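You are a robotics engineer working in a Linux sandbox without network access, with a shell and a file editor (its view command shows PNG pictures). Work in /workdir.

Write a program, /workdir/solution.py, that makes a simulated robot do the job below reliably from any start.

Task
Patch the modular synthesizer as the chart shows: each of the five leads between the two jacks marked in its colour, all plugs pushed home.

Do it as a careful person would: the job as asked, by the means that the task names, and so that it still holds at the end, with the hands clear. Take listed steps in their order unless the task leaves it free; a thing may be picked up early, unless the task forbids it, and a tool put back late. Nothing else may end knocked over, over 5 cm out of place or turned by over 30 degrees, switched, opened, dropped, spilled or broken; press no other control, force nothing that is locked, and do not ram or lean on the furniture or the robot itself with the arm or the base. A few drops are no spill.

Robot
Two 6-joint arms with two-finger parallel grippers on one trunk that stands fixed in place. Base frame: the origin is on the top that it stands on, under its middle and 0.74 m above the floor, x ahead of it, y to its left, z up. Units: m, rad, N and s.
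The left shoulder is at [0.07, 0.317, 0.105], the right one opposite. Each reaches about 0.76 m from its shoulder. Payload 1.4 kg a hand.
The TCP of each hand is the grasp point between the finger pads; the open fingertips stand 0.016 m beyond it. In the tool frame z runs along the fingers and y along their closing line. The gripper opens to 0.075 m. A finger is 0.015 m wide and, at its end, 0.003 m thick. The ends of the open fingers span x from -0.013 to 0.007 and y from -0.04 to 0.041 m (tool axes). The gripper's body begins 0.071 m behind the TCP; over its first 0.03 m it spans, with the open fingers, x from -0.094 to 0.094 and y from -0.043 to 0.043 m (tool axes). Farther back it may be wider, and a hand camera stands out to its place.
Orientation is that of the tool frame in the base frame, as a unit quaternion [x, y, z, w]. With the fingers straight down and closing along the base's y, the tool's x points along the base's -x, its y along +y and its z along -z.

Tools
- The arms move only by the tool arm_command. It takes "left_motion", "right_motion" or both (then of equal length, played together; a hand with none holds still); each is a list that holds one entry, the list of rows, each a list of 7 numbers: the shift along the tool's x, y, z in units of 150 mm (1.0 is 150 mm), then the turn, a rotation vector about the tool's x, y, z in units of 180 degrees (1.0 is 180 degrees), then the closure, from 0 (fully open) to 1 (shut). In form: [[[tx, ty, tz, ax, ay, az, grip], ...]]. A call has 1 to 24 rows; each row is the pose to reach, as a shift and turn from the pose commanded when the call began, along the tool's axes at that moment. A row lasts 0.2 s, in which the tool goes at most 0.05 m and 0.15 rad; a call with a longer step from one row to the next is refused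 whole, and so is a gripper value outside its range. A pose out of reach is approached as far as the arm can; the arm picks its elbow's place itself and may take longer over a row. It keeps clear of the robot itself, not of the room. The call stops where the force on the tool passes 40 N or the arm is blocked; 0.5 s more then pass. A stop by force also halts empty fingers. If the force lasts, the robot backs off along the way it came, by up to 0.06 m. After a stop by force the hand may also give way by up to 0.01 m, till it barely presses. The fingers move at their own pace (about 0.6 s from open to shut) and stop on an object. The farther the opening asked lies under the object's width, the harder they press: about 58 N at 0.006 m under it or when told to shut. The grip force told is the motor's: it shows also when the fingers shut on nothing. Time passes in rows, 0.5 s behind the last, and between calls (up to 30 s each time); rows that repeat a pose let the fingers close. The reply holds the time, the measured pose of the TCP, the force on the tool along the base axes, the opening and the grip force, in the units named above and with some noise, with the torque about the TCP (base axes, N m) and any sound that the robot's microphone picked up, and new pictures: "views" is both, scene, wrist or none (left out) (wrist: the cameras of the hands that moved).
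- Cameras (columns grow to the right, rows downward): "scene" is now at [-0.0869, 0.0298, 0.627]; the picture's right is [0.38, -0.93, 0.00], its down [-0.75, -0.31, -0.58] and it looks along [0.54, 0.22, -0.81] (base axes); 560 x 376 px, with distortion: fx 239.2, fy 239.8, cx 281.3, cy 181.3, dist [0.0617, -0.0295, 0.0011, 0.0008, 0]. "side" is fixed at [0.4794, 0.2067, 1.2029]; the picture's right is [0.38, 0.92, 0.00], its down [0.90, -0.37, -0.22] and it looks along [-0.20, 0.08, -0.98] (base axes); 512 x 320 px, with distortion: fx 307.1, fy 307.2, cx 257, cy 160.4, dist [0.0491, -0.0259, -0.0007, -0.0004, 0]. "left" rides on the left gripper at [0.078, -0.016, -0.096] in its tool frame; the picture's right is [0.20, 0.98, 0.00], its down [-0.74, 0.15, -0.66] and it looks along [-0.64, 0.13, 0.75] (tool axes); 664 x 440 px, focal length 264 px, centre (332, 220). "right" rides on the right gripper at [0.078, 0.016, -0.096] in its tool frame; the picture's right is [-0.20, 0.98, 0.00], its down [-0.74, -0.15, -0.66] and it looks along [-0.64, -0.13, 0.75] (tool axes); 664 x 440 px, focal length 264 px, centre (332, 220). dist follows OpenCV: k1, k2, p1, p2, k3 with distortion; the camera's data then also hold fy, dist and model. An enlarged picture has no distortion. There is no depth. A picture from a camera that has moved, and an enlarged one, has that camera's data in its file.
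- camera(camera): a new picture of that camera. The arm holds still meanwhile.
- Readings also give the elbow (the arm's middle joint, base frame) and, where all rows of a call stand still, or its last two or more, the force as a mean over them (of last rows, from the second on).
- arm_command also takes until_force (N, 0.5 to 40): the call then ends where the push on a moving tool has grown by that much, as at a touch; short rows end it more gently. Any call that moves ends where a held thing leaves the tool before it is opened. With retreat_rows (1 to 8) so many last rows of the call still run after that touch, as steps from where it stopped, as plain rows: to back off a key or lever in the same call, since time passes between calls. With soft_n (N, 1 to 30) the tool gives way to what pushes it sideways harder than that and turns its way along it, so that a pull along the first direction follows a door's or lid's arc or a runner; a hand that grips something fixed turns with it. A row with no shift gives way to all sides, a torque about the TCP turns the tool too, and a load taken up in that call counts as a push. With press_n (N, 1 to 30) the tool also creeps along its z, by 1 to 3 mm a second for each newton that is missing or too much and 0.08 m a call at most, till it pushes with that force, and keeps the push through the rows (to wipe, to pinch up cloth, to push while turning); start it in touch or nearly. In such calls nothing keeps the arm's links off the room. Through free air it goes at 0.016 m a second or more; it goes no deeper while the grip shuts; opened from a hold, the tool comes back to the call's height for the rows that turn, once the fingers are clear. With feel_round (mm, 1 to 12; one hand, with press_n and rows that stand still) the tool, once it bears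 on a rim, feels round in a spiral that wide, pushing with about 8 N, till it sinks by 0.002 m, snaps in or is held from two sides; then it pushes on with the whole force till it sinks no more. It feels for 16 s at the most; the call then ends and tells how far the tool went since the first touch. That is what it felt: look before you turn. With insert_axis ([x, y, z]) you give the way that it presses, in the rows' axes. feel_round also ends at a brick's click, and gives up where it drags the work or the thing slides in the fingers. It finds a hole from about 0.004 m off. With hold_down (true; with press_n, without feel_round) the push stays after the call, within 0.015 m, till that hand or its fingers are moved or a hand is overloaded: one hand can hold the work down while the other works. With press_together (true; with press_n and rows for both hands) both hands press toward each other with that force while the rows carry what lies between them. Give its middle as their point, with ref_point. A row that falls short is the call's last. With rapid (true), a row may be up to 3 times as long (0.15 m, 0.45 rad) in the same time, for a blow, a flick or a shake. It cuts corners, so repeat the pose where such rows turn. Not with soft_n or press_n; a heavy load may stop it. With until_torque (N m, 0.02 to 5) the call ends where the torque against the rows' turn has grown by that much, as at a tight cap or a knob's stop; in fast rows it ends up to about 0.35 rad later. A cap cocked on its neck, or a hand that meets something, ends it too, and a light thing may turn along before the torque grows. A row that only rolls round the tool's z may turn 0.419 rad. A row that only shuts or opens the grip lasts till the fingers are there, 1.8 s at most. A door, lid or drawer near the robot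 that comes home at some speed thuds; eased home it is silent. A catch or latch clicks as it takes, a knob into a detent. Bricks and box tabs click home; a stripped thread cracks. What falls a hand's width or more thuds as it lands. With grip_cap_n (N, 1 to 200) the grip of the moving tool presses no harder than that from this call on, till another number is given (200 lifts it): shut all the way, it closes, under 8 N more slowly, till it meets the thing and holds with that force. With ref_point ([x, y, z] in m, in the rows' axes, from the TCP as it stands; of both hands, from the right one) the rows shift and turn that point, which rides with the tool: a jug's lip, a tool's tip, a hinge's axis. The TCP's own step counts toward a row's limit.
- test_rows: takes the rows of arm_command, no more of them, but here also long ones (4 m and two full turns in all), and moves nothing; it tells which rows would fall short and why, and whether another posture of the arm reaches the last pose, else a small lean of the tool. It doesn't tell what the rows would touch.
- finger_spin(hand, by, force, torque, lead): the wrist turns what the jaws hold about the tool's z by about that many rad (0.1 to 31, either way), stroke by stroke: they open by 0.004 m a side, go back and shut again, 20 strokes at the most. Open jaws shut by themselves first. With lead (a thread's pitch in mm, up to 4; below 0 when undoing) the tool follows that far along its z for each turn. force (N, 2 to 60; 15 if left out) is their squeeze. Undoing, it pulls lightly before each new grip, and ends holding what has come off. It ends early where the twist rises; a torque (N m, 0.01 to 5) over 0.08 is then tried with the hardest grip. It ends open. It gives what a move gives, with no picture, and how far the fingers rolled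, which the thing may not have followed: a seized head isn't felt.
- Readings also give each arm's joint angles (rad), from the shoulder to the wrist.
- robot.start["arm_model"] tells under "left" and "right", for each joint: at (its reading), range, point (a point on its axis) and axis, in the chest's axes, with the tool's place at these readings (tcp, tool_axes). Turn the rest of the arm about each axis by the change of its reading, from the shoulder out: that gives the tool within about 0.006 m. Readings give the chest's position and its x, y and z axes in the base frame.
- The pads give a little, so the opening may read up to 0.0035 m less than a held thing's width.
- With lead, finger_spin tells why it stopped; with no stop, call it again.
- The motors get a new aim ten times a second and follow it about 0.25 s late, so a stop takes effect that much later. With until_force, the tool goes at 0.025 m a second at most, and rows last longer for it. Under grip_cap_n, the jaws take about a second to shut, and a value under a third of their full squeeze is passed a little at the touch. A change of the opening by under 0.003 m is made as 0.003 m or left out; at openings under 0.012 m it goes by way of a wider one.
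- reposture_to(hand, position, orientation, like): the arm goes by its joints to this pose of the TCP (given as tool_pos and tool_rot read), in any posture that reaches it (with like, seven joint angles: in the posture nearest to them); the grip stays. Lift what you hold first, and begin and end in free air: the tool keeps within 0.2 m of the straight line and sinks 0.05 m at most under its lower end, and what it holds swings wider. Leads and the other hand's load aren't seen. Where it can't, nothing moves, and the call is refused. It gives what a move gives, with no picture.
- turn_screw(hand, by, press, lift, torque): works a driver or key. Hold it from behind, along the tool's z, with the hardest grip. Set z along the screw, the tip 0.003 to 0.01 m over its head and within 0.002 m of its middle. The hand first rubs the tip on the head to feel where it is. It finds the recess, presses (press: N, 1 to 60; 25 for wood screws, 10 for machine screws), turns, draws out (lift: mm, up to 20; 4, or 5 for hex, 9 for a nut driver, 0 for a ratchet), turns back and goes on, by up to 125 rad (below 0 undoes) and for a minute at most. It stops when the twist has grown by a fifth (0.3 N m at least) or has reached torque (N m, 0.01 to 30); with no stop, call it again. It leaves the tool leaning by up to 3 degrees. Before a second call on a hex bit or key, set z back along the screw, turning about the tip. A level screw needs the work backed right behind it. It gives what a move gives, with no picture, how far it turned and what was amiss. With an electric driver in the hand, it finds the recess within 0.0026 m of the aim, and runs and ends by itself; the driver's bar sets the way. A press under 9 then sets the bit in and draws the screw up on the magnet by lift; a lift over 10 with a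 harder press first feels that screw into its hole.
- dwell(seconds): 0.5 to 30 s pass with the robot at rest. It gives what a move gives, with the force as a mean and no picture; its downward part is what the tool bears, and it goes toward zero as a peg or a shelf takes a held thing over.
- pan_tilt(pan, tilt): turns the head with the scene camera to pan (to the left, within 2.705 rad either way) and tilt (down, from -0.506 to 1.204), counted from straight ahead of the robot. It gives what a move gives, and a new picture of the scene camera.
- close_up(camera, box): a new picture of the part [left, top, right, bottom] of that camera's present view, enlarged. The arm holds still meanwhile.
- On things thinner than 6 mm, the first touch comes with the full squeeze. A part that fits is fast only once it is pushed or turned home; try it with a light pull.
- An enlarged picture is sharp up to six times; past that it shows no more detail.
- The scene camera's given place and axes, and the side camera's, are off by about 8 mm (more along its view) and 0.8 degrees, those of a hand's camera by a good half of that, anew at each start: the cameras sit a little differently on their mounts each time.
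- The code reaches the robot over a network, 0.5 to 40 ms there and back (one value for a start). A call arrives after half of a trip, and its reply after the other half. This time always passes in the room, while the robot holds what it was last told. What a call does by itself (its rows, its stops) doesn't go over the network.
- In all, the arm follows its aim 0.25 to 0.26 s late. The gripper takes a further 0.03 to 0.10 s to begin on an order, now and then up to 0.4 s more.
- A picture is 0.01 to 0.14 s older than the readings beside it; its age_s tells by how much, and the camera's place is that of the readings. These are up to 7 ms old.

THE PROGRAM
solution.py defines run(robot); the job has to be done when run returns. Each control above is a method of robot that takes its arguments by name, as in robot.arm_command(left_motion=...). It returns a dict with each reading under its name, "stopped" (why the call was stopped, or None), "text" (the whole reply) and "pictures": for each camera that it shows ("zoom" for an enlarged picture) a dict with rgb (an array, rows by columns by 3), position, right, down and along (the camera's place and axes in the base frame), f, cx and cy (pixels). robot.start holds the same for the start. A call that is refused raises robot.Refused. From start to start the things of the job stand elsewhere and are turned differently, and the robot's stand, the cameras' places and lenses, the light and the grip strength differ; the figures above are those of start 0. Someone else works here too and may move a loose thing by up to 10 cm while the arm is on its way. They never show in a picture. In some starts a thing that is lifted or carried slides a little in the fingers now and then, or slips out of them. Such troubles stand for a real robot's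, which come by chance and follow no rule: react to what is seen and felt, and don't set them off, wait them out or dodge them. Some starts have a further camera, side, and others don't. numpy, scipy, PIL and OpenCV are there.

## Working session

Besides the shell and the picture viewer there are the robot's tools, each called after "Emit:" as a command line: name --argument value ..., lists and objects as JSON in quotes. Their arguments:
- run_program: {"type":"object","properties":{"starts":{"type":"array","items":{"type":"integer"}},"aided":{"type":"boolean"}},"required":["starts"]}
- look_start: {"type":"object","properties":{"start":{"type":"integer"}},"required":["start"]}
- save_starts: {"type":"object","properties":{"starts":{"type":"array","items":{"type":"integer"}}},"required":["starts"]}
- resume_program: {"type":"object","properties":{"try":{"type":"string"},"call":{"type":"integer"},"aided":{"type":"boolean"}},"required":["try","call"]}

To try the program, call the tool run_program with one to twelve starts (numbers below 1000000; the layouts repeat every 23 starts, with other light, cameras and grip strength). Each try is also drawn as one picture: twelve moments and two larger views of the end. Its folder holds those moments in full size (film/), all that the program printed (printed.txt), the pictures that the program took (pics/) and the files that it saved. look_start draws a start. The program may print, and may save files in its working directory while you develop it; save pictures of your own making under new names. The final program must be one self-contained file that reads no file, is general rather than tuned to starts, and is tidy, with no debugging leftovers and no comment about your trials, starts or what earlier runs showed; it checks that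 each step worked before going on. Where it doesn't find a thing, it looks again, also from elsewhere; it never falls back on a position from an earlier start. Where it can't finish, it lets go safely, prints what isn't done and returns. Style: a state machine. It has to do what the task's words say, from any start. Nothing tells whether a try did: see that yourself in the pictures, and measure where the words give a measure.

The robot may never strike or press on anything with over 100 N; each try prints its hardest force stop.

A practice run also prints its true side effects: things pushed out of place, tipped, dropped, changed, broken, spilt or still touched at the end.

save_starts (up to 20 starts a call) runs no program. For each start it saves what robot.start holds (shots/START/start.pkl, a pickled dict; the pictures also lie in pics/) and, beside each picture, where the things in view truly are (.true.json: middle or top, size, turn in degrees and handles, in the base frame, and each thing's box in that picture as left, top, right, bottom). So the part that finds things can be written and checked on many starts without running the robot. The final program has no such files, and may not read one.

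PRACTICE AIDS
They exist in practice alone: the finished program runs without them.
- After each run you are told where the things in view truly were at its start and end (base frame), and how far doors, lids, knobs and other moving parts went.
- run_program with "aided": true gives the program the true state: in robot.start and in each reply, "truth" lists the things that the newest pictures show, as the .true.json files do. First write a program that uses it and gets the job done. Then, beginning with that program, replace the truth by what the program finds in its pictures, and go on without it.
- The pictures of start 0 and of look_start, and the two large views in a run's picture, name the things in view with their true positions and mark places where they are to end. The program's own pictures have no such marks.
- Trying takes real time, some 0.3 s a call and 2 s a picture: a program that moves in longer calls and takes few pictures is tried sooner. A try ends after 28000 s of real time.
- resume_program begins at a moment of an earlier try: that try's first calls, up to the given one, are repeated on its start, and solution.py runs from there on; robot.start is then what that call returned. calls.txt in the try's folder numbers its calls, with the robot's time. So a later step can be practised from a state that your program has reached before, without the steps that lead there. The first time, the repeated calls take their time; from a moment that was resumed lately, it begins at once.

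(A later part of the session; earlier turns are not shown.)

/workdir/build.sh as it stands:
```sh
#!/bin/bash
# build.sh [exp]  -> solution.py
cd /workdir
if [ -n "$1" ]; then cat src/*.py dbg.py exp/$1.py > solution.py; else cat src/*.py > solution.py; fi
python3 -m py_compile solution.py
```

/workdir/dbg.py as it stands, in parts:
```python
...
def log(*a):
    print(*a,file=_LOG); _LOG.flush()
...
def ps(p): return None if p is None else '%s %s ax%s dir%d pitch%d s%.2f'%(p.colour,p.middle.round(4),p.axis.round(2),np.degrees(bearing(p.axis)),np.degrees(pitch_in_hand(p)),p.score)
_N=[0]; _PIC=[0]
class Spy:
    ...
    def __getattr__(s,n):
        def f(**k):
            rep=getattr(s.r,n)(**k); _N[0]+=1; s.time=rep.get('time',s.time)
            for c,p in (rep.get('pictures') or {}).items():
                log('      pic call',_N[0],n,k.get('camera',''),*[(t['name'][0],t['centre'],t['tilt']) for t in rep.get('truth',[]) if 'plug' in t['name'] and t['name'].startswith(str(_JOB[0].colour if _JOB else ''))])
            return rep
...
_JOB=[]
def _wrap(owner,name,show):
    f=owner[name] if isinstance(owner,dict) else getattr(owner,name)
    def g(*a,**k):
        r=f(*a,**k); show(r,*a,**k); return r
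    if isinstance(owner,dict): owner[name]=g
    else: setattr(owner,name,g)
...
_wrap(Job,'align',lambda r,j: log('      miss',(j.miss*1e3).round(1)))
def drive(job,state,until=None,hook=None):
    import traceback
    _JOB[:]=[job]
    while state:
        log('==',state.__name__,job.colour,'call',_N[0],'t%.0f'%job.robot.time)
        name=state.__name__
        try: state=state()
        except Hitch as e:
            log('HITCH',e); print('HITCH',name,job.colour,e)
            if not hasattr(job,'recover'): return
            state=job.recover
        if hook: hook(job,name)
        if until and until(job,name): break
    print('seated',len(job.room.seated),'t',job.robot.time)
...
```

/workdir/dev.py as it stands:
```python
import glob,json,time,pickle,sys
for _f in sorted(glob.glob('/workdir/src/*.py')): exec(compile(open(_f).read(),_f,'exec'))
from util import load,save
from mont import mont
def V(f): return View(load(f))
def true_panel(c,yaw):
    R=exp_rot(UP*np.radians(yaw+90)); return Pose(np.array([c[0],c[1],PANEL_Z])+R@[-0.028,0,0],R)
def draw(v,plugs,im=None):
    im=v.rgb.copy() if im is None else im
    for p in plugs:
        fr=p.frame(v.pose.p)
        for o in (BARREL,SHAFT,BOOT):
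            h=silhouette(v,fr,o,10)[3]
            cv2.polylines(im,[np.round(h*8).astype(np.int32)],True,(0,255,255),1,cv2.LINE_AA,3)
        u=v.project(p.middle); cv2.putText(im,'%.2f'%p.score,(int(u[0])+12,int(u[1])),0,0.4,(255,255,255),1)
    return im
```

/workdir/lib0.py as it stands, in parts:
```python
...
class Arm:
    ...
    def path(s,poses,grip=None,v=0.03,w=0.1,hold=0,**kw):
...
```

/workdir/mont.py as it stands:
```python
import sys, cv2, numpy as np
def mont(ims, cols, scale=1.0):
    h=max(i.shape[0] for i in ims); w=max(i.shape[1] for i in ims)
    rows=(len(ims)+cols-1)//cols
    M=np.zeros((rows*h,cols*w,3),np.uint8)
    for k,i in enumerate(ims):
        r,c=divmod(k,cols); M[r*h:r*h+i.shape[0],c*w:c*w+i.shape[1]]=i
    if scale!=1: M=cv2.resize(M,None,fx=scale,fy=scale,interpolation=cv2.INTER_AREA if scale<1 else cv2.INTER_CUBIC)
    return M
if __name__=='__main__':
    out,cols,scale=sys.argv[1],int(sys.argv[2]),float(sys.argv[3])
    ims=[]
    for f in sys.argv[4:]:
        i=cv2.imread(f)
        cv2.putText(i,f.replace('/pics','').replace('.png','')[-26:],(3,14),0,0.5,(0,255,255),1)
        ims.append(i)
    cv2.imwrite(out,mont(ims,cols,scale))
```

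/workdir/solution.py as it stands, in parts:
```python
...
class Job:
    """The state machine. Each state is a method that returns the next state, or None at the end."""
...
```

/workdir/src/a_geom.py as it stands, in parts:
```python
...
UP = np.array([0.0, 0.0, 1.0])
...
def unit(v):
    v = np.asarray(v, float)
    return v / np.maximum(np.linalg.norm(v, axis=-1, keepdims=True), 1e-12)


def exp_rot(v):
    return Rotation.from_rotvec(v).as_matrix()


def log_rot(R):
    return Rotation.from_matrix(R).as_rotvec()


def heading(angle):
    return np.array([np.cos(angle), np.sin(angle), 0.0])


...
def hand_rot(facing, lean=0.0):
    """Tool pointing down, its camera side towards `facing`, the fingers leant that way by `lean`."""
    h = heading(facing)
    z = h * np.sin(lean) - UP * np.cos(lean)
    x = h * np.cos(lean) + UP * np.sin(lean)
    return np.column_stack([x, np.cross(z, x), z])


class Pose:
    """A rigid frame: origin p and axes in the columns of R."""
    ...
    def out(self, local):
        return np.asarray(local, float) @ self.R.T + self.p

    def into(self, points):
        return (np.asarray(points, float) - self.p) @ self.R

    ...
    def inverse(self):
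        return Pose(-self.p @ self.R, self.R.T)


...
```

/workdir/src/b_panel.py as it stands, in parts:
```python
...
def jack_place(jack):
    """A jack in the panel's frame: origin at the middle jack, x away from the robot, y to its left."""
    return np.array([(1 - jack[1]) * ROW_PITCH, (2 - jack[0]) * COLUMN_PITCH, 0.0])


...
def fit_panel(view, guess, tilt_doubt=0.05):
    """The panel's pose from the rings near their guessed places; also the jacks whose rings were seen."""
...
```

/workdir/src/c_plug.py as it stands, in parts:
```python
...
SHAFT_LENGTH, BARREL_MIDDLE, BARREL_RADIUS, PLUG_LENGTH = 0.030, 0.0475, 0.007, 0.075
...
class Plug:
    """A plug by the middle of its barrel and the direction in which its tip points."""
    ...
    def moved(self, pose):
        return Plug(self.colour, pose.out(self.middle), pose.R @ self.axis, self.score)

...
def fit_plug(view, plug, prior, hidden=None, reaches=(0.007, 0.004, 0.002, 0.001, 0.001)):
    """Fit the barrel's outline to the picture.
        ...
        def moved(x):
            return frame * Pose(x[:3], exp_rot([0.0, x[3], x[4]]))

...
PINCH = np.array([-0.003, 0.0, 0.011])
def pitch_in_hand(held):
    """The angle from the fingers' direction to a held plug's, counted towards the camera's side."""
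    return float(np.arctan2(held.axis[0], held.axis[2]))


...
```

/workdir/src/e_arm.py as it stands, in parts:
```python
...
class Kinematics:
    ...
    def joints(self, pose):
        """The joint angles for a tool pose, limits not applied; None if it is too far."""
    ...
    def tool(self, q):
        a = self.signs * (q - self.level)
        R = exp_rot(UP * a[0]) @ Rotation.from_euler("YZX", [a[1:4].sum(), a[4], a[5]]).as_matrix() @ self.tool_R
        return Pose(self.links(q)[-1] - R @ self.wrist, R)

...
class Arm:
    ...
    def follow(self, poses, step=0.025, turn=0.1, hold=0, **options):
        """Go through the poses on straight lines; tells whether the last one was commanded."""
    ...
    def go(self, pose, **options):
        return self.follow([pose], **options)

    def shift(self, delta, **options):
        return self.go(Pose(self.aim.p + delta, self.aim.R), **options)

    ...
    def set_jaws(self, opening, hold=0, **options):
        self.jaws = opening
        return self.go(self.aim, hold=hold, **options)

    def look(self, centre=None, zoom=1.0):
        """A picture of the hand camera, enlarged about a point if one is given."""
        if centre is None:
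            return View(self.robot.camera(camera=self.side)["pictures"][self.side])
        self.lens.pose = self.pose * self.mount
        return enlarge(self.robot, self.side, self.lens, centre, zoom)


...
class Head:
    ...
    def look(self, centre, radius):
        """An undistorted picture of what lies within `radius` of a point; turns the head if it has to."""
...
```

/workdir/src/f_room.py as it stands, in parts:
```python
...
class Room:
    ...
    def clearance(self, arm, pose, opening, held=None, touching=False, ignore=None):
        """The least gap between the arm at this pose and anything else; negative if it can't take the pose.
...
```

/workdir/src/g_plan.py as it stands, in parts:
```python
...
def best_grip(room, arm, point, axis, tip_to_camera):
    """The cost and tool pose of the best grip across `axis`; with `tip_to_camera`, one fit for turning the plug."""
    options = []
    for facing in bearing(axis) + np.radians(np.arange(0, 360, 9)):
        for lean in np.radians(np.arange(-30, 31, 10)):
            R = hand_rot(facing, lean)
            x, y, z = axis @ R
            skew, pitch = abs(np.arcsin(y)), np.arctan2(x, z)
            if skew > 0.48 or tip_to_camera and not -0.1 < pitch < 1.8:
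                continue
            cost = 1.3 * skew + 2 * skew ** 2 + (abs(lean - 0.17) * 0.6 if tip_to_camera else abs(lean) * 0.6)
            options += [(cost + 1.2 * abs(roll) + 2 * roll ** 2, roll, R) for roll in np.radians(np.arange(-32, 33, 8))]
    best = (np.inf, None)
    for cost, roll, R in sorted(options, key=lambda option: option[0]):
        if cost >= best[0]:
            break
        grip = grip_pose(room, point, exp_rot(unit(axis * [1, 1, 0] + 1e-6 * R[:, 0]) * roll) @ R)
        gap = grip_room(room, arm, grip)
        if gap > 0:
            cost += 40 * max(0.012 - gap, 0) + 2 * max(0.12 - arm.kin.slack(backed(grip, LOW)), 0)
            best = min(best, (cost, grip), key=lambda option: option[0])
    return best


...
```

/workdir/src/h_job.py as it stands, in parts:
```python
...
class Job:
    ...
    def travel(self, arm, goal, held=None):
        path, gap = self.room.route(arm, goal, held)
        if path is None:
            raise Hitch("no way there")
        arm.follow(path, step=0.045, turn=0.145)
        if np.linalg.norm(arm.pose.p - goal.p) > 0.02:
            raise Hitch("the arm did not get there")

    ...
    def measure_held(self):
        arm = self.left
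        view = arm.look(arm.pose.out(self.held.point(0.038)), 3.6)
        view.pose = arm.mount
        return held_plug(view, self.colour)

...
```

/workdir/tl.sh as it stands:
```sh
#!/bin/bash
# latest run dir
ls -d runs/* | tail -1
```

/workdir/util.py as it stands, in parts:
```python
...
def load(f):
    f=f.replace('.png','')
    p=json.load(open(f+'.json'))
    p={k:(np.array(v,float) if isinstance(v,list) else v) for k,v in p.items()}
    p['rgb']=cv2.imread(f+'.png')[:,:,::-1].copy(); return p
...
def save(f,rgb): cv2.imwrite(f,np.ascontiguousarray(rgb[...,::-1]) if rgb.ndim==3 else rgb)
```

```bash
cd /workdir && python3 - <<'EOF'
s=open('dbg.py').read()
s=s.replace("def drive(job,state,until=None,hook=None):\n    import traceback\n    _JOB[:]=[job]\n    while state:\n",
'''import pickle,io,base64,zlib,types
class _P(pickle.Pickler):
    def persistent_id(s,o):
        if isinstance(o,Spy): return 'robot'
        if isinstance(o,type) and globals().get(o.__name__) is o and o.__name__ in _OWN: return o.__name__
        if isinstance(o,np.ndarray) and o.size>50000: return 'big'
_OWN=('Job','Arm','Head','Room','Pose','View','Plug','Kinematics')
def snapshot(job,name):
    b=io.BytesIO(); _P(b).dump((job,name,_N[0])); open('state_%d_%s.pkl'%(_N[0],name),'wb').write(b.getvalue())
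def restore(robot,blob):
    spy=Spy(robot); spy.time=robot.start.get('time',0)
    class U(pickle.Unpickler):
        def persistent_load(s,i): return spy if i=='robot' else None if i=='big' else globals()[i]
    job,name,_N[0]=U(io.BytesIO(zlib.decompress(base64.b64decode(blob)))).load(); _JOB[:]=[job]
    return job,getattr(job,name)
def drive(job,state,until=None,hook=None,calls=1500):
    _JOB[:]=[job]; _LIMIT[0]=_N[0]+calls
    while state:
        snapshot(job,state.__name__)
''')
s=s.replace("_N=[0]; _PIC=[0]","_N=[0]; _LIMIT=[2000]")
s=s.replace("            rep=getattr(s.r,n)(**k); _N[0]+=1;","            if _N[0]>_LIMIT[0]: raise SystemError('call budget')\n            rep=getattr(s.r,n)(**k); _N[0]+=1;")
s=s.replace("    if isinstance(owner,dict): owner[name]=g","    g.__name__=name\n    if isinstance(owner,dict): owner[name]=g")
open('dbg.py','w').write(s)
open('res.sh','w').write('''#!/bin/bash
# res.sh RUN CALL EXP : build solution.py that resumes from a snapshot (variable BLOB)
cd /workdir
cat src/*.py dbg.py > solution.py
python3 -c "
import glob,zlib,base64
f=sorted(glob.glob('runs/$1/state_$2_*.pkl'),key=lambda f:__import__('os').path.getmtime(f))[-1]; import sys; print(f,file=sys.stderr)
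print('BLOB=%r'%base64.b64encode(zlib.compress(open(f,'rb').read())))" >> solution.py
cat exp/$3.py >> solution.py
python3 -m py_compile solution.py
''')
s=open('src/g_plan.py').read()
s=s.replace("abs(np.arcsin(y))","abs(np.arcsin(np.clip(y, -1, 1)))")
open('src/g_plan.py','w').write(s)
EOF
chmod +x res.sh
cat > exp/first.py <<'EOF'
def run(robot):
    job=Job(Spy(robot)); drive(job,job.survey,until=lambda j,n:n=='push',calls=150)
EOF
./build.sh first; python3 -c "
import pickle;s=pickle.load(open('shots/2/start.pkl','rb'));print(s.keys()); print(s['arm_model']['left'])"
```

```text
dict_keys(['stopped', 'text', 'time', 'left_tool_pos', 'left_tool_rot', 'left_contact_force', 'left_moment', 'left_opening', 'left_grip_force', 'left_joint angles', 'left_elbow', 'right_tool_pos', 'right_tool_rot', 'right_contact_force', 'right_moment', 'right_opening', 'right_grip_force', 'right_joint angles', 'right_elbow', 'chest position', 'chest axes', 'head pan, tilt', 'pictures', 'arm_model'])
{'at': [-0.97983, 0.02007, 0.00017, 1.78757, 1.3247, 1.58005, -0.9793], 'range': [[-2.58309, 3.01942], [-1.53589, 2.05949], [0.0, 0.0], [0.03491, 3.05433], [-1.53589, 1.53589], [0.03491, 3.10669], [-2.05949, 2.05949]], 'point': [[0.06, 0.3, -0.0409], [0.0712, 0.3166, 0.0], [0.0712, 0.3166, 0.0], [0.0741, 0.321, 0.264], [0.2147, 0.5305, 0.2648], [0.237, 0.5638, 0.1912], [0.2149, 0.5315, 0.1555]], 'axis': [[0.0, 0.0, -1.0], [-0.8304, 0.5572, 0.0], [0.0, 0.0, 0.0], [-0.8304, 0.5572, 0.0], [-0.8304, 0.5572, 0.0], [0.5572, 0.8303, 0.0091], [0.0026, -0.0128, 0.9999]], 'slides': [False, False, False, False, False, False, False], 'tcp': [0.1706, 0.5331, 0.0246], 'tool_axes': [[-1.0, -0.0004, 0.0026], [-0.0004, 0.9999, 0.0128], [-0.0026, 0.0128, -0.9999]]}
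```

Emit:
run_program --starts '[2]' --aided true

```text
start 2: the program ran to its end; ended at 79 s after 54 calls; force stops 0; side effects: ms yellow lead a is still touched; ms yellow lead is still touched; picture: runs/014_start2/film.png
truly, at the start (base frame, m): red patch lead middle [0.288, 0.696, 0.003]; red patch plug middle [0.3, 0.571, 0.007], turned 178.0 degrees; red patch plug middle [0.26, 0.574, 0.007], turned 178.0 degrees; yellow patch lead middle [0.201, -0.286, 0.003]; yellow patch plug middle [0.252, -0.172, 0.007], turned -31.0 degrees; yellow patch plug middle [0.286, -0.194, 0.007], turned -32.0 degrees; green patch lead middle [0.481, 0.741, 0.003]; green patch plug middle [0.455, 0.617, 0.007], turned 152.0 degrees; green patch plug middle [0.421, 0.637, 0.007], turned 151.0 degrees; blue patch lead middle [0.34, -0.217, 0.003]; blue patch plug middle [0.324, -0.094, 0.007], turned 0.0 degrees; blue patch plug middle [0.364, -0.095, 0.007], turned 0.0 degrees; purple patch lead middle [0.469, -0.289, 0.003]; purple patch plug middle [0.416, -0.175, 0.007], turned 18.0 degrees; purple patch plug middle [0.455, -0.165, 0.007], turned 17.0 degrees; modular synthesizer middle [0.239, 0.204, 0.04], turned -91.0 degrees
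truly, at the end (base frame, m): red patch lead middle [0.288, 0.696, 0.003]; red patch plug middle [0.3, 0.571, 0.007], turned 178.0 degrees; red patch plug middle [0.26, 0.574, 0.007], turned 178.0 degrees; yellow patch lead middle [0.2, 0.08, 0.092]; yellow patch plug middle [0.213, 0.204, 0.087], turned -71.0 degrees; yellow patch plug middle [0.294, -0.037, 0.008], turned 78.0 degrees; green patch lead middle [0.481, 0.741, 0.003]; green patch plug middle [0.455, 0.617, 0.007], turned 152.0 degrees; green patch plug middle [0.421, 0.637, 0.007], turned 151.0 degrees; blue patch lead middle [0.343, -0.217, 0.003]; blue patch plug middle [0.329, -0.093, 0.007], turned 1.0 degrees; blue patch plug middle [0.364, -0.095, 0.007], turned -2.0 degrees; purple patch lead middle [0.469, -0.289, 0.003]; purple patch plug middle [0.416, -0.175, 0.007], turned 18.0 degrees; purple patch plug middle [0.455, -0.165, 0.007], turned 17.0 degrees; modular synthesizer middle [0.239, 0.204, 0.04], turned -91.0 degrees
seated 1 t 78.5
```

```bash
cd /workdir && ls runs/014_start2 | tr '\n' ' '; grep -v "pic call" runs/014_start2/log.txt | cut -c1-200 | tail -42
```

```text
calls.txt film film.png log.txt pics printed.txt solution.py state_0_survey.pkl state_14_take.pkl state_18_turn_plug.pkl state_37_carry.pkl state_39_align.pkl state_47_push.pkl state_4_choose_lead.pkl state_4_search.pkl state_6_approach.pkl     l  t40.4 p [ 0.261 -0.018  0.077] z [-0.01 -0.57 -0.82] f88 err [-1.4  0.6 -2.7] F [ 0.9 -1.3  0.4] o 0.0126 52.4
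    l  t41.6 p [ 0.261 -0.018  0.078] z [-0.02 -0.57 -0.82] f88 err [-1.8  0.8 -1.9] F [-0.2  0.7 -1.2] o 0.0129 10.9
    l  t45.6 p [0.265 0.028 0.116] z [-0.01 -0.44 -0.9 ] f87 err [  0.7 -17.1   7.2] F [-1.9 -1.9 -0.9] o 0.0133 9.7
    l  t47.0 p [0.265 0.028 0.116] z [-0.01 -0.44 -0.9 ] f87 err [  0.7 -17.1   7.2] F [ 0.1 -2.1  0.2] o 0.0126 53.5
    l  t48.0 p [0.264 0.008 0.109] z [ 0.   -0.39 -0.92] f88 err [ 0.8 -1.7  0.2] F [-0.8  2.2 -1.3] o 0.0126 53.5
      held yellow [-0.0048  0.0029  0.0146] ax[ 0.76 -0.    0.65] dir0 pitch49 s0.86 tip [0.0311 0.0028 0.0456]
      route 3 gap 0.013 top 0.11
    l  t49.3 p [ 0.263 -0.004  0.101] z [-0.01 -0.26 -0.97] f89 err [-0.   1.   0.9] F [-3.3  3.5 -2.1] o 0.0126 53.5
    l  t50.1 p [ 0.262 -0.005  0.101] z [-0.   -0.26 -0.97] f88 err [-0.5  0.4  1.2] F [ 1.1 -1.5  0.1] o 0.0129 10.8
    l  t53.0 p [0.264 0.031 0.112] z [-0.   -0.31 -0.95] f87 err [  0.3 -15.2   1.1] F [ 0.5 -3.9  1.3] o 0.0133 10.0
    l  t53.9 p [0.264 0.032 0.112] z [-0.   -0.31 -0.95] f88 err [  0.1 -14.9   1.2] F [-0.4 -3.8  0.3] o 0.0126 53.0
    l  t54.9 p [0.263 0.013 0.11 ] z [-0.   -0.26 -0.96] f89 err [-0.   1.1 -1.1] F [-2.   3.2 -2. ] o 0.0126 52.7
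      held yellow [-0.0056  0.0029  0.0153] ax[0.51 0.01 0.86] dir0 pitch30 s0.80 tip [0.0187 0.0032 0.056 ]
      route 1 gap 0.019 top 0.11
    l  t55.8 p [0.263 0.01  0.108] z [-0.   -0.27 -0.96] f89 err [0.2 0.4 0.8] F [0.  0.7 0.6] o 0.0126 52.7
    l  t57.1 p [0.263 0.01  0.107] z [-0.01 -0.26 -0.97] f89 err [-0.1  0.9 -0.4] F [-0.2  1.  -1.1] o 0.0129 11.8
    l  t59.6 p [0.264 0.038 0.112] z [-0.   -0.31 -0.95] f88 err [ -0.  -13.9   1.5] F [ 0.6 -3.6  1.9] o 0.0129 10.4
    l  t60.5 p [0.264 0.038 0.112] z [-0.   -0.31 -0.95] f88 err [ -0.1 -13.8   1.6] F [-0.4 -1.9  0.1] o 0.0126 52.9
    l  t61.5 p [0.261 0.016 0.11 ] z [-0.   -0.26 -0.97] f88 err [-1.9 -0.3 -0.4] F [-1.9  3.  -1.8] o 0.0126 52.7
      held yellow [-0.0053  0.0026  0.0141] ax[0.38 0.01 0.92] dir1 pitch22 s0.75 tip [0.0129 0.0031 0.058 ]
== carry yellow call 37 t62
      route 16 gap 0.019 top 0.19
    l  t65.5 p [0.205 0.213 0.184] z [ 0.11 -0.37 -0.92] f107 err [ 1.4  1.1 -0.9] F [-0.3 -0.8 -1.6] o 0.0126 52.5
    l  t66.6 p [0.205 0.212 0.142] z [ 0.11 -0.36 -0.93] f107 err [ 0.8  0.3 -0.1] F [ 1.4 -0.1  1.6] o 0.0126 53.0
== align yellow call 39 t67
      held yellow [-0.005   0.0025  0.0137] ax[0.39 0.01 0.92] dir2 pitch22 s0.76 tip [0.0133 0.0032 0.0575]
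      panel [0.214  0.2036 0.0659] [-1.3  0.7 -3.1] 9
    l  t67.7 p [0.209 0.213 0.134] z [ 0.1  -0.39 -0.91] f108 err [ 0.1 -0.2  0.6] F [ 0.6 -0.7  1.4] o 0.0126 53.5
      panel [0.2149 0.2046 0.0659] [-1.4  0.5 -2.8] 9
    l  t68.6 p [0.21  0.215 0.128] z [ 0.1  -0.39 -0.91] f108 err [-0.6  0.4 -0.5] F [-1.9  1.4 -3.4] o 0.0126 53.1
      panel [0.2145 0.2041 0.066 ] [-1.4  0.6 -3. ] 9
    l  t69.6 p [0.21  0.215 0.128] z [ 0.1  -0.39 -0.91] f108 err [-0.8  1.  -0.8] F [-0.5  0.5  0.2] o 0.0126 52.6
      panel [0.2143 0.204  0.066 ] [-1.4  0.5 -3. ] 9
      miss [-0.1  0.7  3.6]
== push yellow call 47 t70
    l  t71.5 p [0.212 0.212 0.114] z [ 0.1  -0.4  -0.91] f108 err [ 1.4 -1.3  1.5] F [0.4 0.4 1.8] o 0.0126 53.3
    l  t73.0 p [0.21  0.212 0.109] z [ 0.12 -0.41 -0.91] f108 err [ 0.4 -1.1 14.4] F [-2.6  2.9 13.3] o 0.0126 53.3
    l  t74.2 p [0.21  0.212 0.108] z [ 0.13 -0.41 -0.9 ] f109 err [ 0.  -0.7 18.7] F [-2.8  4.9 18.9] o 0.0126 52.3
    l  t75.3 p [0.21  0.212 0.107] z [ 0.13 -0.41 -0.9 ] f109 err [-0.1 -0.3 23.9] F [-3.8  5.4 23.3] o 0.0126 52.8
    l  t76.4 p [0.208 0.213 0.104] z [ 0.13 -0.41 -0.9 ] f109 err [-1.5  0.  27. ] F [-4.1  7.5 27.4] o 0.0126 53.1
    l  t77.6 p [0.208 0.213 0.104] z [ 0.13 -0.41 -0.9 ] f109 err [-1.4  0.5 32.6] F [-5.   8.7 31.5] o 0.0126 53.1
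    l  t78.5 p [0.21  0.213 0.106] z [ 0.11 -0.41 -0.91] f108 err [ 0.  -0.3  5. ] F [-2.8  3.2  4. ] o 0.0126 53.3
```

```bash
cd /workdir && cat >> dbg.py <<'EOF'
def jac(kin,q):
    p=kin.tool(q); J=np.zeros((6,6))
    for i in range(6):
        d=kin.tool(q+1e-5*np.eye(6)[i]); J[:,i]=np.r_[d.p-p.p,log_rot(d.R@p.R.T)]/1e-5
    return J
def jlog(a):
    q=np.array(a.reply[a.side+'_joint angles'])[[0,1,3,4,5,6]]; qm=a.kin.joints(a.pose); qc=a.kin.joints(a.aim)
    tau=jac(a.kin,qm).T@np.r_[a.force,a.reply[a.side+'_moment']]
    log('      J dq',((qc-qm)*1e3).round(1),'tau',tau.round(2),'M',a.reply[a.side+'_moment'],'qerr',((q-qm)*1e3).round(0))
EOF
cat > exp/pa.py <<'EOF'
def run(robot):
    job,_=restore(robot,BLOB); a=job.left; panel=job.panel; down=-panel.R[:,2]
    def depth(): return -panel.into(a.pose.out(job.held.tip))[2]
    def see():
        v=a.look(); p,seen=fit_panel(v,panel,0.05); pl=job.held.moved(p.inverse()*a.pose)
        log('      tip',((pl.tip-jack_place(job.jack))*1e3).round(1),'tilt',np.degrees(pl.axis[:2]).round(1))
    a.shift(down*(0.012-depth()),step=0.003); jlog(a)
    a.shift(down*0.006,step=0.003); jlog(a)
    a.shift(down*0.006,step=0.003); jlog(a); see()
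    a.shift(-down*max((a.aim.p-a.pose.p)@down-0.001,0)); jlog(a); see()
    job.measure_held()
    a.set_jaws(0.022); jlog(a); see()
    job.measure_held()
    a.set_jaws(0.0,hold=2); jlog(a)
    job.held=job.measure_held(); see()
    for k in range(7):
        a.shift(down*0.006,step=0.003); jlog(a)
        if 'snap' in a.reply['text'] or (a.aim.p-a.pose.p)@down>0.03: break
    see()
EOF
./res.sh 014_start2 47 pa
```

```text
runs/014_start2/state_47_push.pkl
```

Emit:
resume_program --try "014_start2" --call 47 --aided true

```text
start 2: the program ran to its end; ended at 83 s after 19 calls; force stops 0; side effects: ms yellow lead a is still touched; ms yellow lead is still touched; picture: runs/015_start2/film.png
truly, at the start (base frame, m): red patch lead middle [0.288, 0.696, 0.003]; red patch plug middle [0.3, 0.571, 0.007], turned 178.0 degrees; red patch plug middle [0.26, 0.574, 0.007], turned 178.0 degrees; yellow patch lead middle [0.201, -0.286, 0.003]; yellow patch plug middle [0.252, -0.172, 0.007], turned -31.0 degrees; yellow patch plug middle [0.286, -0.194, 0.007], turned -32.0 degrees; green patch lead middle [0.481, 0.741, 0.003]; green patch plug middle [0.455, 0.617, 0.007], turned 152.0 degrees; green patch plug middle [0.421, 0.637, 0.007], turned 151.0 degrees; blue patch lead middle [0.34, -0.217, 0.003]; blue patch plug middle [0.324, -0.094, 0.007], turned 0.0 degrees; blue patch plug middle [0.364, -0.095, 0.007], turned 0.0 degrees; purple patch lead middle [0.469, -0.289, 0.003]; purple patch plug middle [0.416, -0.175, 0.007], turned 18.0 degrees; purple patch plug middle [0.455, -0.165, 0.007], turned 17.0 degrees; modular synthesizer middle [0.239, 0.204, 0.04], turned -91.0 degrees
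truly, at the end (base frame, m): red patch lead middle [0.288, 0.696, 0.003]; red patch plug middle [0.3, 0.571, 0.007], turned 178.0 degrees; red patch plug middle [0.26, 0.574, 0.007], turned 178.0 degrees; yellow patch lead middle [0.2, 0.08, 0.088]; yellow patch plug middle [0.213, 0.205, 0.075], turned -69.0 degrees; yellow patch plug middle [0.294, -0.037, 0.008], turned 82.0 degrees; green patch lead middle [0.481, 0.741, 0.003]; green patch plug middle [0.455, 0.617, 0.007], turned 152.0 degrees; green patch plug middle [0.421, 0.637, 0.007], turned 151.0 degrees; blue patch lead middle [0.343, -0.217, 0.003]; blue patch plug middle [0.329, -0.093, 0.007], turned 1.0 degrees; blue patch plug middle [0.364, -0.095, 0.007], turned -2.0 degrees; purple patch lead middle [0.469, -0.289, 0.003]; purple patch plug middle [0.416, -0.175, 0.007], turned 18.0 degrees; purple patch plug middle [0.455, -0.165, 0.007], turned 17.0 degrees; modular synthesizer middle [0.239, 0.204, 0.04], turned -91.0 degrees
```

```bash
cd /workdir && cat > lg.sh <<'EOF'
#!/bin/bash
# lg.sh [run] : compact log
d=${1:-$(ls -dt runs/* | head -1)}; [ -d "$d" ] || d=runs/$d
sed -E 's/  +/ /g; s/\[ /[/g; s/ \]/]/g; s/([ \[-])0\./\1./g' $d/log.txt | cut -c1-${W:-190}
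EOF
chmod +x lg.sh; ./lg.sh | grep -v "^ panel" | head -70; cat $(./tl.sh)/printed.txt | tail -5
```

```text
 l t71.4 p [.212 .212 .114] z [.1 -.4 -.91] f108 err [1.5 -1.3 1.5] F [.6 -.3 3.9] o .0126 53.1
 J dq [1.5 -.2 4.5 4. 5.1 -2.6] tau [. -.57 -1.24 -.27 -.13 -.01] M [-.02, .03, -.01] qerr [-. 1. -. -1. . .]
 l t72.5 p [.211 .212 .114] z [.11 -.4 -.91] f108 err [1. -1.4 7.2] F [-.4 1.8 6.] o .0126 52.9
 J dq [-1.6 11.7 20.1 -11.4 2.7 -6.3] tau [-.21 -.9 -1.47 .06 .05 -.01] M [-.03, .04, -.03] qerr [-2. . -1. 1. -2. -4.]
 l t73.7 p [.211 .212 .112] z [.12 -.41 -.91] f108 err [.8 -1.2 11.3] F [-1. 1. 10.4] o .0126 53.1
 J dq [-.2 15.8 33.8 -25.2 3.4 -8.5] tau [-.03 -1.6 -2.72 -.07 -.18 .01] M [.0, .0, -.03] qerr [. 1. 1. 1. . -2.]
 pic call 51 camera left ('y', [.214, .203, .092], 3) ('y', [.294, -.037, .008], 84)
 tip [2.3 -3.1 -11.1] tilt [1. -.9]
 l t74.6 p [.211 .212 .113] z [.11 -.4 -.91] f108 err [.6 -1.5 1.5] F [-.3 .5 -1.8] o .0126 53.4
 J dq [-1.7 11.8 -2.3 8. 4.3 -4.5] tau [-.04 .06 .41 -.04 . -.05] M [-.17, -.16, -.01] qerr [. 1. -. -1. 1. 1.]
 pic call 53 camera left ('y', [.214, .203, .092], 3) ('y', [.294, -.037, .008], 84)
 tip [2. -3. -11.2] tilt [.7 -.7]
 pic call 54 close_up left ('y', [.214, .203, .092], 3) ('y', [.294, -.037, .008], 84)
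 held yellow [-.0051 .0025 .0138] ax[.39 .01 .92] dir2 pitch22 s0.75 tip [.0134 .0032 .0575]
 l t75.7 p [.211 .213 .112] z [.1 -.4 -.91] f108 err [.8 -.7 .3] F [.9 .3 -.4] o .0226 .1
 J dq [-1.7 1. .1 5.1 -.8 -5.8] tau [-.11 .09 -.02 -.14 .13 -.05] M [.02, .02, -.01] qerr [. 2. -1. . . -.]
 pic call 56 camera left ('y', [.213, .204, .093], 1) ('y', [.294, -.037, .008], 84)
 tip [1.3 -2. -12.5] tilt [.2 -.2]
 pic call 57 close_up left ('y', [.213, .204, .093], 1) ('y', [.294, -.037, .008], 84)
 held yellow [-.0065 .0026 .0142] ax[.38 .02 .92] dir2 pitch22 s0.86 tip [.0117 .0035 .0581]
 l t77.4 p [.211 .213 .112] z [.1 -.39 -.91] f108 err [.8 -.7 .5] F [1. -.1 .5] o .0126 53.4
 J dq [-3.7 1.6 .7 5. -3.2 -7.7] tau [-.08 -.07 -.35 -.25 .02 -.02] M [-.02, .01, .01] qerr [-2. 1. -. -. -1. -2.]
 pic call 59 close_up left ('y', [.214, .204, .093], 1) ('y', [.294, -.037, .008], 84)
 held yellow [-.0057 .0028 .0135] ax[.37 .01 .93] dir1 pitch21 s0.74 tip [.0119 .0033 .0576]
 pic call 60 camera left ('y', [.214, .204, .093], 1) ('y', [.294, -.037, .008], 84)
 tip [2.1 -3.1 -11.9] tilt [.4 -1.1]
 l t78.9 p [.211 .213 .11] z [.11 -.4 -.91] f108 err [.7 -.2 5.2] F [-.2 1.1 5.] o .0126 52.6
 J dq [.4 9.3 14.6 -9.9 -.6 -5.1] tau [-.17 -.72 -1.25 .02 .05 .03] M [.03, .04, .02] qerr [1. . -1. -1. 1. -.]
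 l t80.0 p [.21 .213 .105] z [.11 -.4 -.91] f108 err [.3 -.1 5.8] F [-.2 -.3 6.2] o .0126 53.1
 J dq [-1.4 12.2 15.6 -12.4 -3.1 -8.5] tau [.07 -.93 -1.75 -.19 -.2 .01] M [.01, .01, -.01] qerr [-1. . . -1. -1. -5.]
 l t81.2 p [.21 .213 .103] z [.11 -.4 -.91] f108 err [.3 .1 10.1] F [-2. 1.4 10.9] o .0126 52.8
 J dq [.9 16.6 30. -27.9 -1.7 -6.9] tau [-.02 -1.64 -2.59 .19 -.17 .05] M [.02, .0, -.02] qerr [-. . -1. -1. -1. -2.]
 l t82.3 p [.21 .213 .101] z [.12 -.4 -.91] f109 err [-.1 -.2 13.4] F [-1.1 2.1 13.3] o .0126 52.7
 J dq [-.8 22.6 39.5 -37.9 -2. -14.1] tau [-.22 -1.89 -3.31 .06 -.07 .07] M [.04, .11, .0] qerr [-1. 1. 1. 1. -1. -3.]
 l t83.4 p [.21 .213 .092] z [.12 -.4 -.91] f109 err [-.5 .2 10.5] F [-2.9 1.5 10.3] o .0126 53.3 heard: snap
 J dq [.9 27. 26. -29.4 -1.1 -11.2] tau [.07 -1.44 -2.13 .48 -.22 .1] M [.03, .07, -.04] qerr [. -1. 1. 1. -. -1.]
 pic call 66 camera left ('y', [.213, .205, .075], 0) ('y', [.294, -.037, .008], 84)
 tip [1.9 -3.2 -29.8] tilt [1.7 -1.8]
```

```bash
cd /workdir && ls runs/015_start2/pics | tr '\n' ' '; cat util.py | head -30; python3 -c "
import json;d=json.load(open('shots/2/pics/000_scene.true.json')) if __import__('os').path.exists('shots/2/pics/000_scene.true.json') else None
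print([t for t in (d if isinstance(d,list) else d.get('things',d)) if 'plug' in str(t)][:1])"
```

```text
058_left.json 058_left.png 063_left.json 063_left.png 065_left.json 065_left.png 066_zoom.json 066_zoom.png 068_left.json 068_left.png 069_zoom.json 069_zoom.png 072_zoom.json 072_zoom.png 073_left.json 073_left.png 080_left.json 080_left.png import json,cv2,numpy as np
np.set_printoptions(precision=4,suppress=True,linewidth=170)
def load(f):
    f=f.replace('.png','')
    p=json.load(open(f+'.json'))
    p={k:(np.array(v,float) if isinstance(v,list) else v) for k,v in p.items()}
    p['rgb']=cv2.imread(f+'.png')[:,:,::-1].copy(); return p
def ray(p,u,v):
    d=p['along']+p['right']*(u-p['cx'])/p['f']+p['down']*(v-p['cy'])/p['f']; return d/np.linalg.norm(d)
def onz(p,u,v,z):
    d=ray(p,u,v); return p['position']+d*(z-p['position'][2])/d[2]
def tri(*obs):
    A=np.zeros((3,3));b=np.zeros(3)
    for p,u,v in obs:
        d=ray(p,u,v); M=np.eye(3)-np.outer(d,d); A+=M; b+=M@p['position']
    return np.linalg.solve(A,b)
def rect(p,o,ex,ey,w,h,res):
    X,Y=np.meshgrid(np.arange(w)*res,np.arange(h)*res)
    P=o+X[...,None]*ex+Y[...,None]*ey-p['position']; z=P@p['along']
    return cv2.remap(p['rgb'],(p['cx']+p['f']*(P@p['right'])/z).astype('f4'),(p['cy']+p['f']*(P@p['down'])/z).astype('f4'),cv2.INTER_CUBIC)
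def save(f,rgb): cv2.imwrite(f,np.ascontiguousarray(rgb[...,::-1]) if rgb.ndim==3 else rgb)
[{'name': 'red patch plug', 'centre': [0.3, 0.571, 0.007], 'size': [0.014, 0.014, 0.075], 'yaw': 178.0, 'tilt': 90, 'foot_top_z': [0.0, 0.014], 'box': [113, 76, 134, 86]}]
```

```bash
cd /workdir && cat > t1.py <<'EOF'
from dev import *
np.set_printoptions(precision=4,suppress=True)
d='runs/015_start2/pics/'
full=V(d+'068_left'); z=V(d+'069_zoom')
panel,seen=fit_panel(full,Pose([0.2143,0.204,0.066],exp_rot(np.radians([-1.4,.5,-3]))),0.05)
print(panel.p,len(seen))
jack=(2,1)
ims=[]
for depth in (0.011,):
    p=Plug('yellow',jack_place(jack)+UP*(BARREL_MIDDLE-depth),-UP).moved(panel)
    ims.append(draw(z,[p]))
f=fit_plug(z,p,lambda q:[])
print('free fit',panel.into(f.middle)-jack_place(jack),np.degrees(f.axis@panel.R),f.score, 'los',unit(panel.R.T@(f.middle-z.pose.p)), np.linalg.norm(f.middle-z.pose.p))
ims.append(draw(z,[f]))
save('v/a.png',cv2.resize(np.hstack([i[:,200:470] for i in ims+[z.rgb]]),None,fx=1.8,fy=1.8))
EOF
python3 t1.py
```

```text
[0.2149 0.2049 0.066 ] 9
free fit [ 0.0016 -0.003   0.0349] [  0.24     0.1036 -57.2952] 0.8823529411764706 los [ 0.4276 -0.7581 -0.4924] 0.14030011596800432
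```

View /workdir/v/a.png

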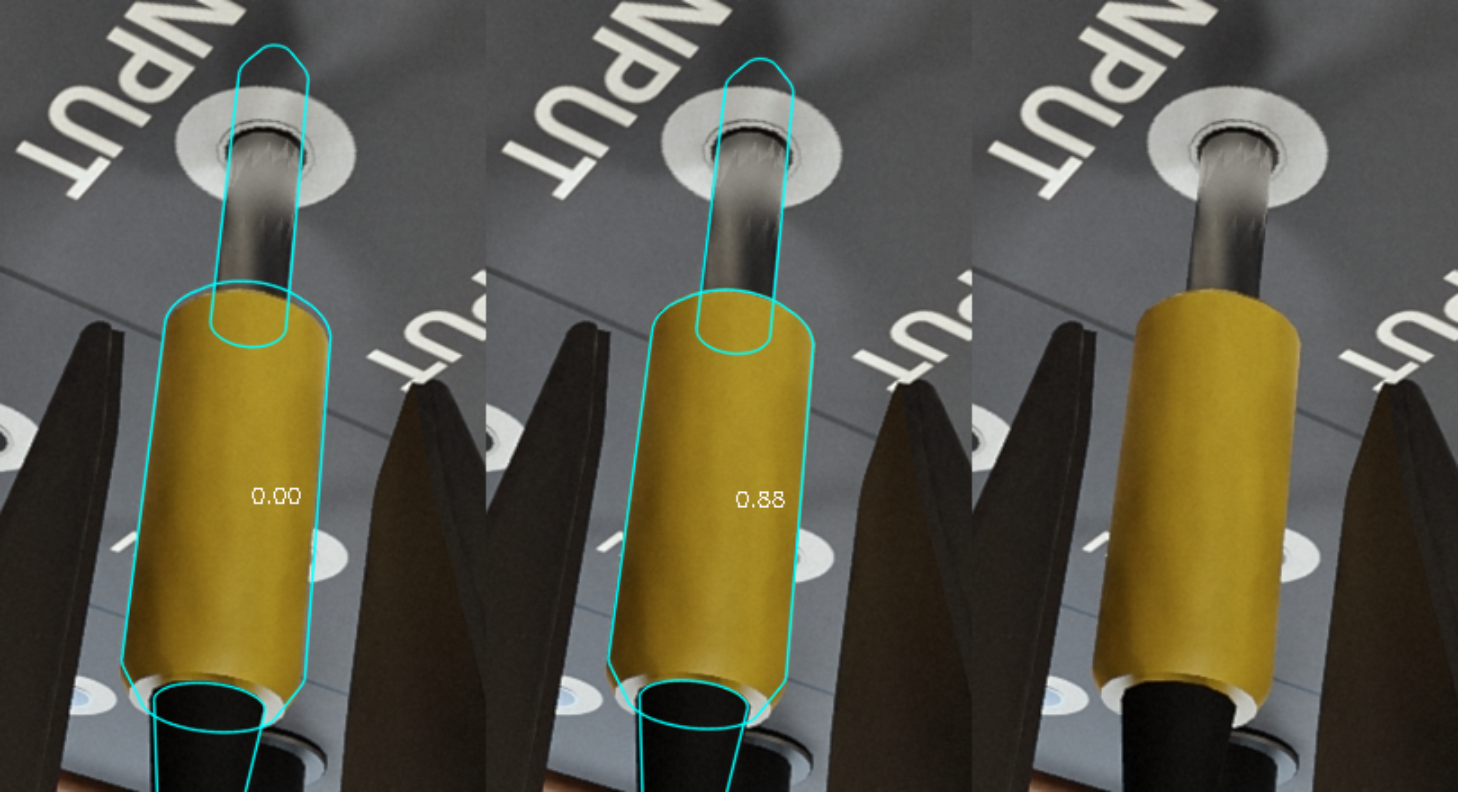

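```bash
cd /workdir; ./lg.sh 013_start2 | grep -n "== turn_plug" ; ./lg.sh 013_start2 | tail -42 | grep -v "route" | cut -c1-150; ls runs/013_start2/pics | tail -14 | grep png | tr '\n' ' '
```

```text
51:== turn_plug yellow call 30 t47
197:== turn_plug yellow call 120 t172
 grip ('left', True, 'yellow [.1607 -.0391 .0102] ax[.89 -.45 -.01] dir-26 pitch90 s0.98', array([., ., -1.]), -8)
 l t166.5 p [.164 -.039 .038] z [-. . -1.] f-9 err [-.2 .6 .4] F [-.8 .7 -.8] o .0337 .0
 l t167.2 p [.163 -.04 .039] z [-. -. -1.] f-8 err [-.5 -.2 1.3] F [-.7 -1.1 1.4] o .0337 .0
== take yellow call 116 t167
 l t168.6 p [.164 -.042 .018] z [-. -.01 -1.] f-8 err [-. -2. 6.7] F [.3 -1.5 5.6] o .0333 .1
 l t169.3 p [.164 -.042 .018] z [-. -.01 -1.] f-8 err [-.3 -1.9 2.7] F [.7 -1.5 1.8] o .0337 .2
 l t170.6 p [.164 -.043 .019] z [. -.01 -1.] f-8 err [.3 -2.4 2.8] F [-.3 .2 1.7] o .0126 53.0
 l t172.2 p [.163 -.038 .078] z [-. .01 -1.] f-8 err [-.5 1.2 -3.3] F [-.6 2. -.7] o .0126 52.7
== turn_plug yellow call 120 t172
 pic call 121 close_up left ('y', [.213, .204, .088], 1) ('y', [.171, -.038, .066], 89)
 held yellow [-.0022 .0027 .0099] ax[1. .01 .06] dir0 pitch86 s0.93 tip [.0452 .0031 .0127]
 l t175.7 p [.242 -.016 .082] z [-.01 -.57 -.82] f88 err [-.8 . -2.8] F [1.7 -4.5 .5] o .0126 52.4
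 l t177.0 p [.242 -.016 .082] z [-.02 -.57 -.82] f89 err [-.8 .2 -2.7] F [.5 -.4 -.1] o .0129 11.5
 l t180.5 p [.244 .025 .113] z [-.02 -.45 -.89] f87 err [.7 -19.6 6.1] F [-.1 -3.2 -.4] o .0133 10.2
 l t181.4 p [.244 .025 .113] z [-.02 -.45 -.89] f87 err [.7 -19.6 6.1] F [-1.5 -1.5 .] o .0126 52.5
 l t182.4 p [.244 .007 .105] z [-.01 -.38 -.92] f88 err [.5 -2.1 -1.7] F [-1.8 4.2 -1.9] o .0126 53.0
 pic call 127 close_up left ('y', [.213, .204, .088], 1) ('y', [.244, .006, .087], 30)
 held yellow [-.0031 .0027 .0107] ax[.77 . .64] dir0 pitch50 s0.92 tip [.0333 .0028 .0412]
 l t183.7 p [.243 -.006 .095] z [-. -.26 -.97] f88 err [-.2 1.9 -1.4] F [-.1 2.1 -1.6] o .0126 53.4
 l t184.9 p [.243 -.006 .096] z [-.01 -.25 -.97] f88 err [-.1 1.9 -.6] F [-.3 1.6 -.7] o .0129 12.3
 l t188.6 p [.244 .023 .109] z [-.01 -.33 -.94] f88 err [.4 -20.3 1.9] F [.5 -3.8 .] o .0129 10.3
 l t189.5 p [.244 .023 .109] z [-.01 -.33 -.94] f87 err [.3 -20.2 1.9] F [-.1 -4.4 -.2] o .0126 53.1
 l t190.5 p [.242 .008 .108] z [-.01 -.26 -.96] f88 err [-.8 -.1 .3] F [-2.2 3.4 -2.2] o .0126 53.0
 pic call 133 close_up left ('y', [.213, .204, .088], 1) ('y', [.242, .007, .088], 31)
 held yellow [-.0043 .003 .0124] ax[.74 -.01 .67] dir0 pitch47 s0.62 tip [.0309 .0027 .0443]
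 l t191.4 p [.242 -.005 .098] z [-.01 -.26 -.97] f88 err [-.4 .1 -.3] F [-2. 3.8 -3.2] o .0126 52.9
 l t192.6 p [.242 -.005 .098] z [-.01 -.25 -.97] f88 err [-.4 .2 -.6] F [.5 .2 -.3] o .0129 12.0
 l t196.3 p [.244 .027 .11] z [-.01 -.34 -.94] f87 err [.7 -21.6 2.] F [.1 -4.3 -.4] o .0129 10.3
 l t197.2 p [.244 .027 .11] z [-.01 -.34 -.94] f87 err [.7 -21.6 2.] F [. -5.5 -.3] o .0126 53.0
 l t198.2 p [.242 .012 .108] z [-.01 -.26 -.97] f88 err [-.9 -1.7 -.5] F [-1.3 3.7 -1.4] o .0126 53.5
 pic call 139 close_up left ('y', [.213, .204, .088], 1) ('y', [.242, .01, .088], 27)
 held yellow [-.0047 .003 .0126] ax[.7 -.01 .72] dir0 pitch44 s0.62 tip [.0284 .0026 .0466]
 l t200.2 p [.242 .017 .102] z [-.02 -.57 -.82] f88 err [-.8 -.3 -.6] F [3.9 -2.7 1.5] o .0126 53.0
 l t201.4 p [.243 .018 .102] z [-.01 -.57 -.82] f88 err [-.4 .5 -1.] F [-.3 -1. -.1] o .0129 11.8
 l t204.8 p [.244 .036 .111] z [-.02 -.46 -.89] f87 err [. -21. 6.6] F [-.9 -2.1 .1] o .0129 11.1
 l t205.7 p [.244 .036 .111] z [-.01 -.46 -.89] f87 err [-.1 -21.1 6.7] F [-.9 -3.2 -.9] o .0126 52.9
 l t206.7 p [.242 .023 .103] z [-.01 -.38 -.93] f88 err [-1.6 .7 -1.] F [-3.1 5. -3.2] o .0126 53.0
HITCH the plug does not turn
131_zoom.png 135_zoom.png 137_zoom.png 145_zoom.png 152_zoom.png 159_zoom.png 165_zoom.png 
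```

```bash
cd /workdir && python3 mont.py v/a.png 2 0.9 runs/013_start2/pics/152_zoom.png runs/013_start2/pics/165_zoom.png runs/013_start2/film/10_180s.png runs/013_start2/film/11_207s.png
```

```text
(no output)
```

View /workdir/v/a.png

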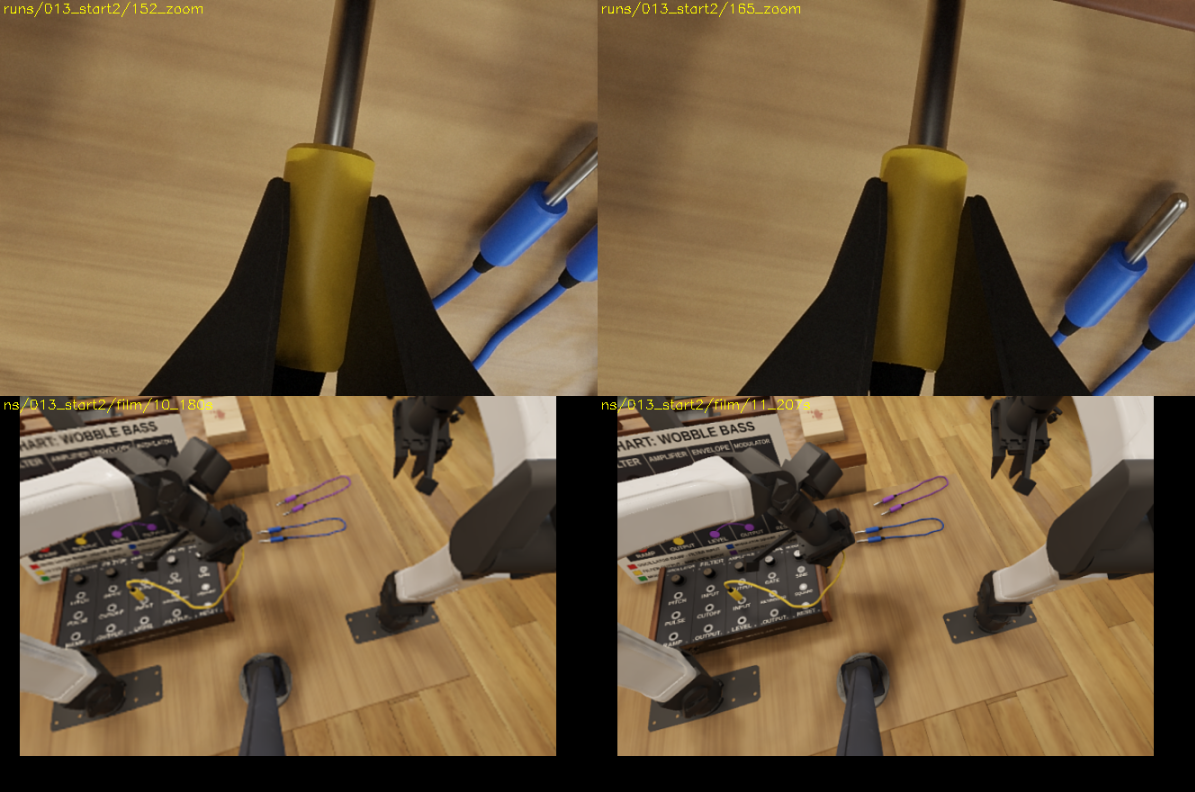

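```bash
cd /workdir && cat > exp/pb.py <<'EOF'
def run(robot):
    job,_=restore(robot,BLOB); a=job.left; room=job.room
    held=job.held=job.measure_held()
    pinch = held.middle + (PINCH - held.middle) @ held.axis * held.axis
    L,pitch=np.linalg.norm(held.tip-pinch),pitch_in_hand(held)
    tip=np.array([0.23,-0.08,0.0]); f=np.radians(170); h=heading(f)
    def pose(lean,slant,dz=0):
        R=hand_rot(f,lean); return Pose(tip+L*(UP*np.cos(slant)-h*np.sin(slant))+UP*dz-R@pinch,R)
    l0=np.radians(-60); s0=pitch+l0
    log('L',L,'slant',np.degrees(s0),[round(room.clearance(a,pose(l,s),0.014),3) for l,s in ((l0,s0),(l0,0),(-0.6,0),(-0.2,0))])
    job.travel(a,pose(l0,s0,0.03),held)
    a.go(pose(l0,s0,0.012)); dz=0.012
    for _ in range(8):
        dz-=0.004; a.go(pose(l0,s0,dz))
        if a.pose.p[2]-a.aim.p[2]>0.004: break
    a.look()
    a.set_jaws(0.0,grip_cap_n=4)
    a.follow([pose(l0,s,dz) for s in np.linspace(s0,0,6)],step=0.005,turn=0.06)
    job.measure_held()
    a.follow([pose(l,0,dz) for l in np.linspace(l0,-0.2,8)],step=0.005,turn=0.06)
    job.measure_held()
    a.set_jaws(0.0,hold=1,grip_cap_n=200)
    a.shift(UP*0.03)
    job.measure_held()
EOF
./res.sh 014_start2 18 pb
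```

```text
runs/014_start2/state_18_turn_plug.pkl
```

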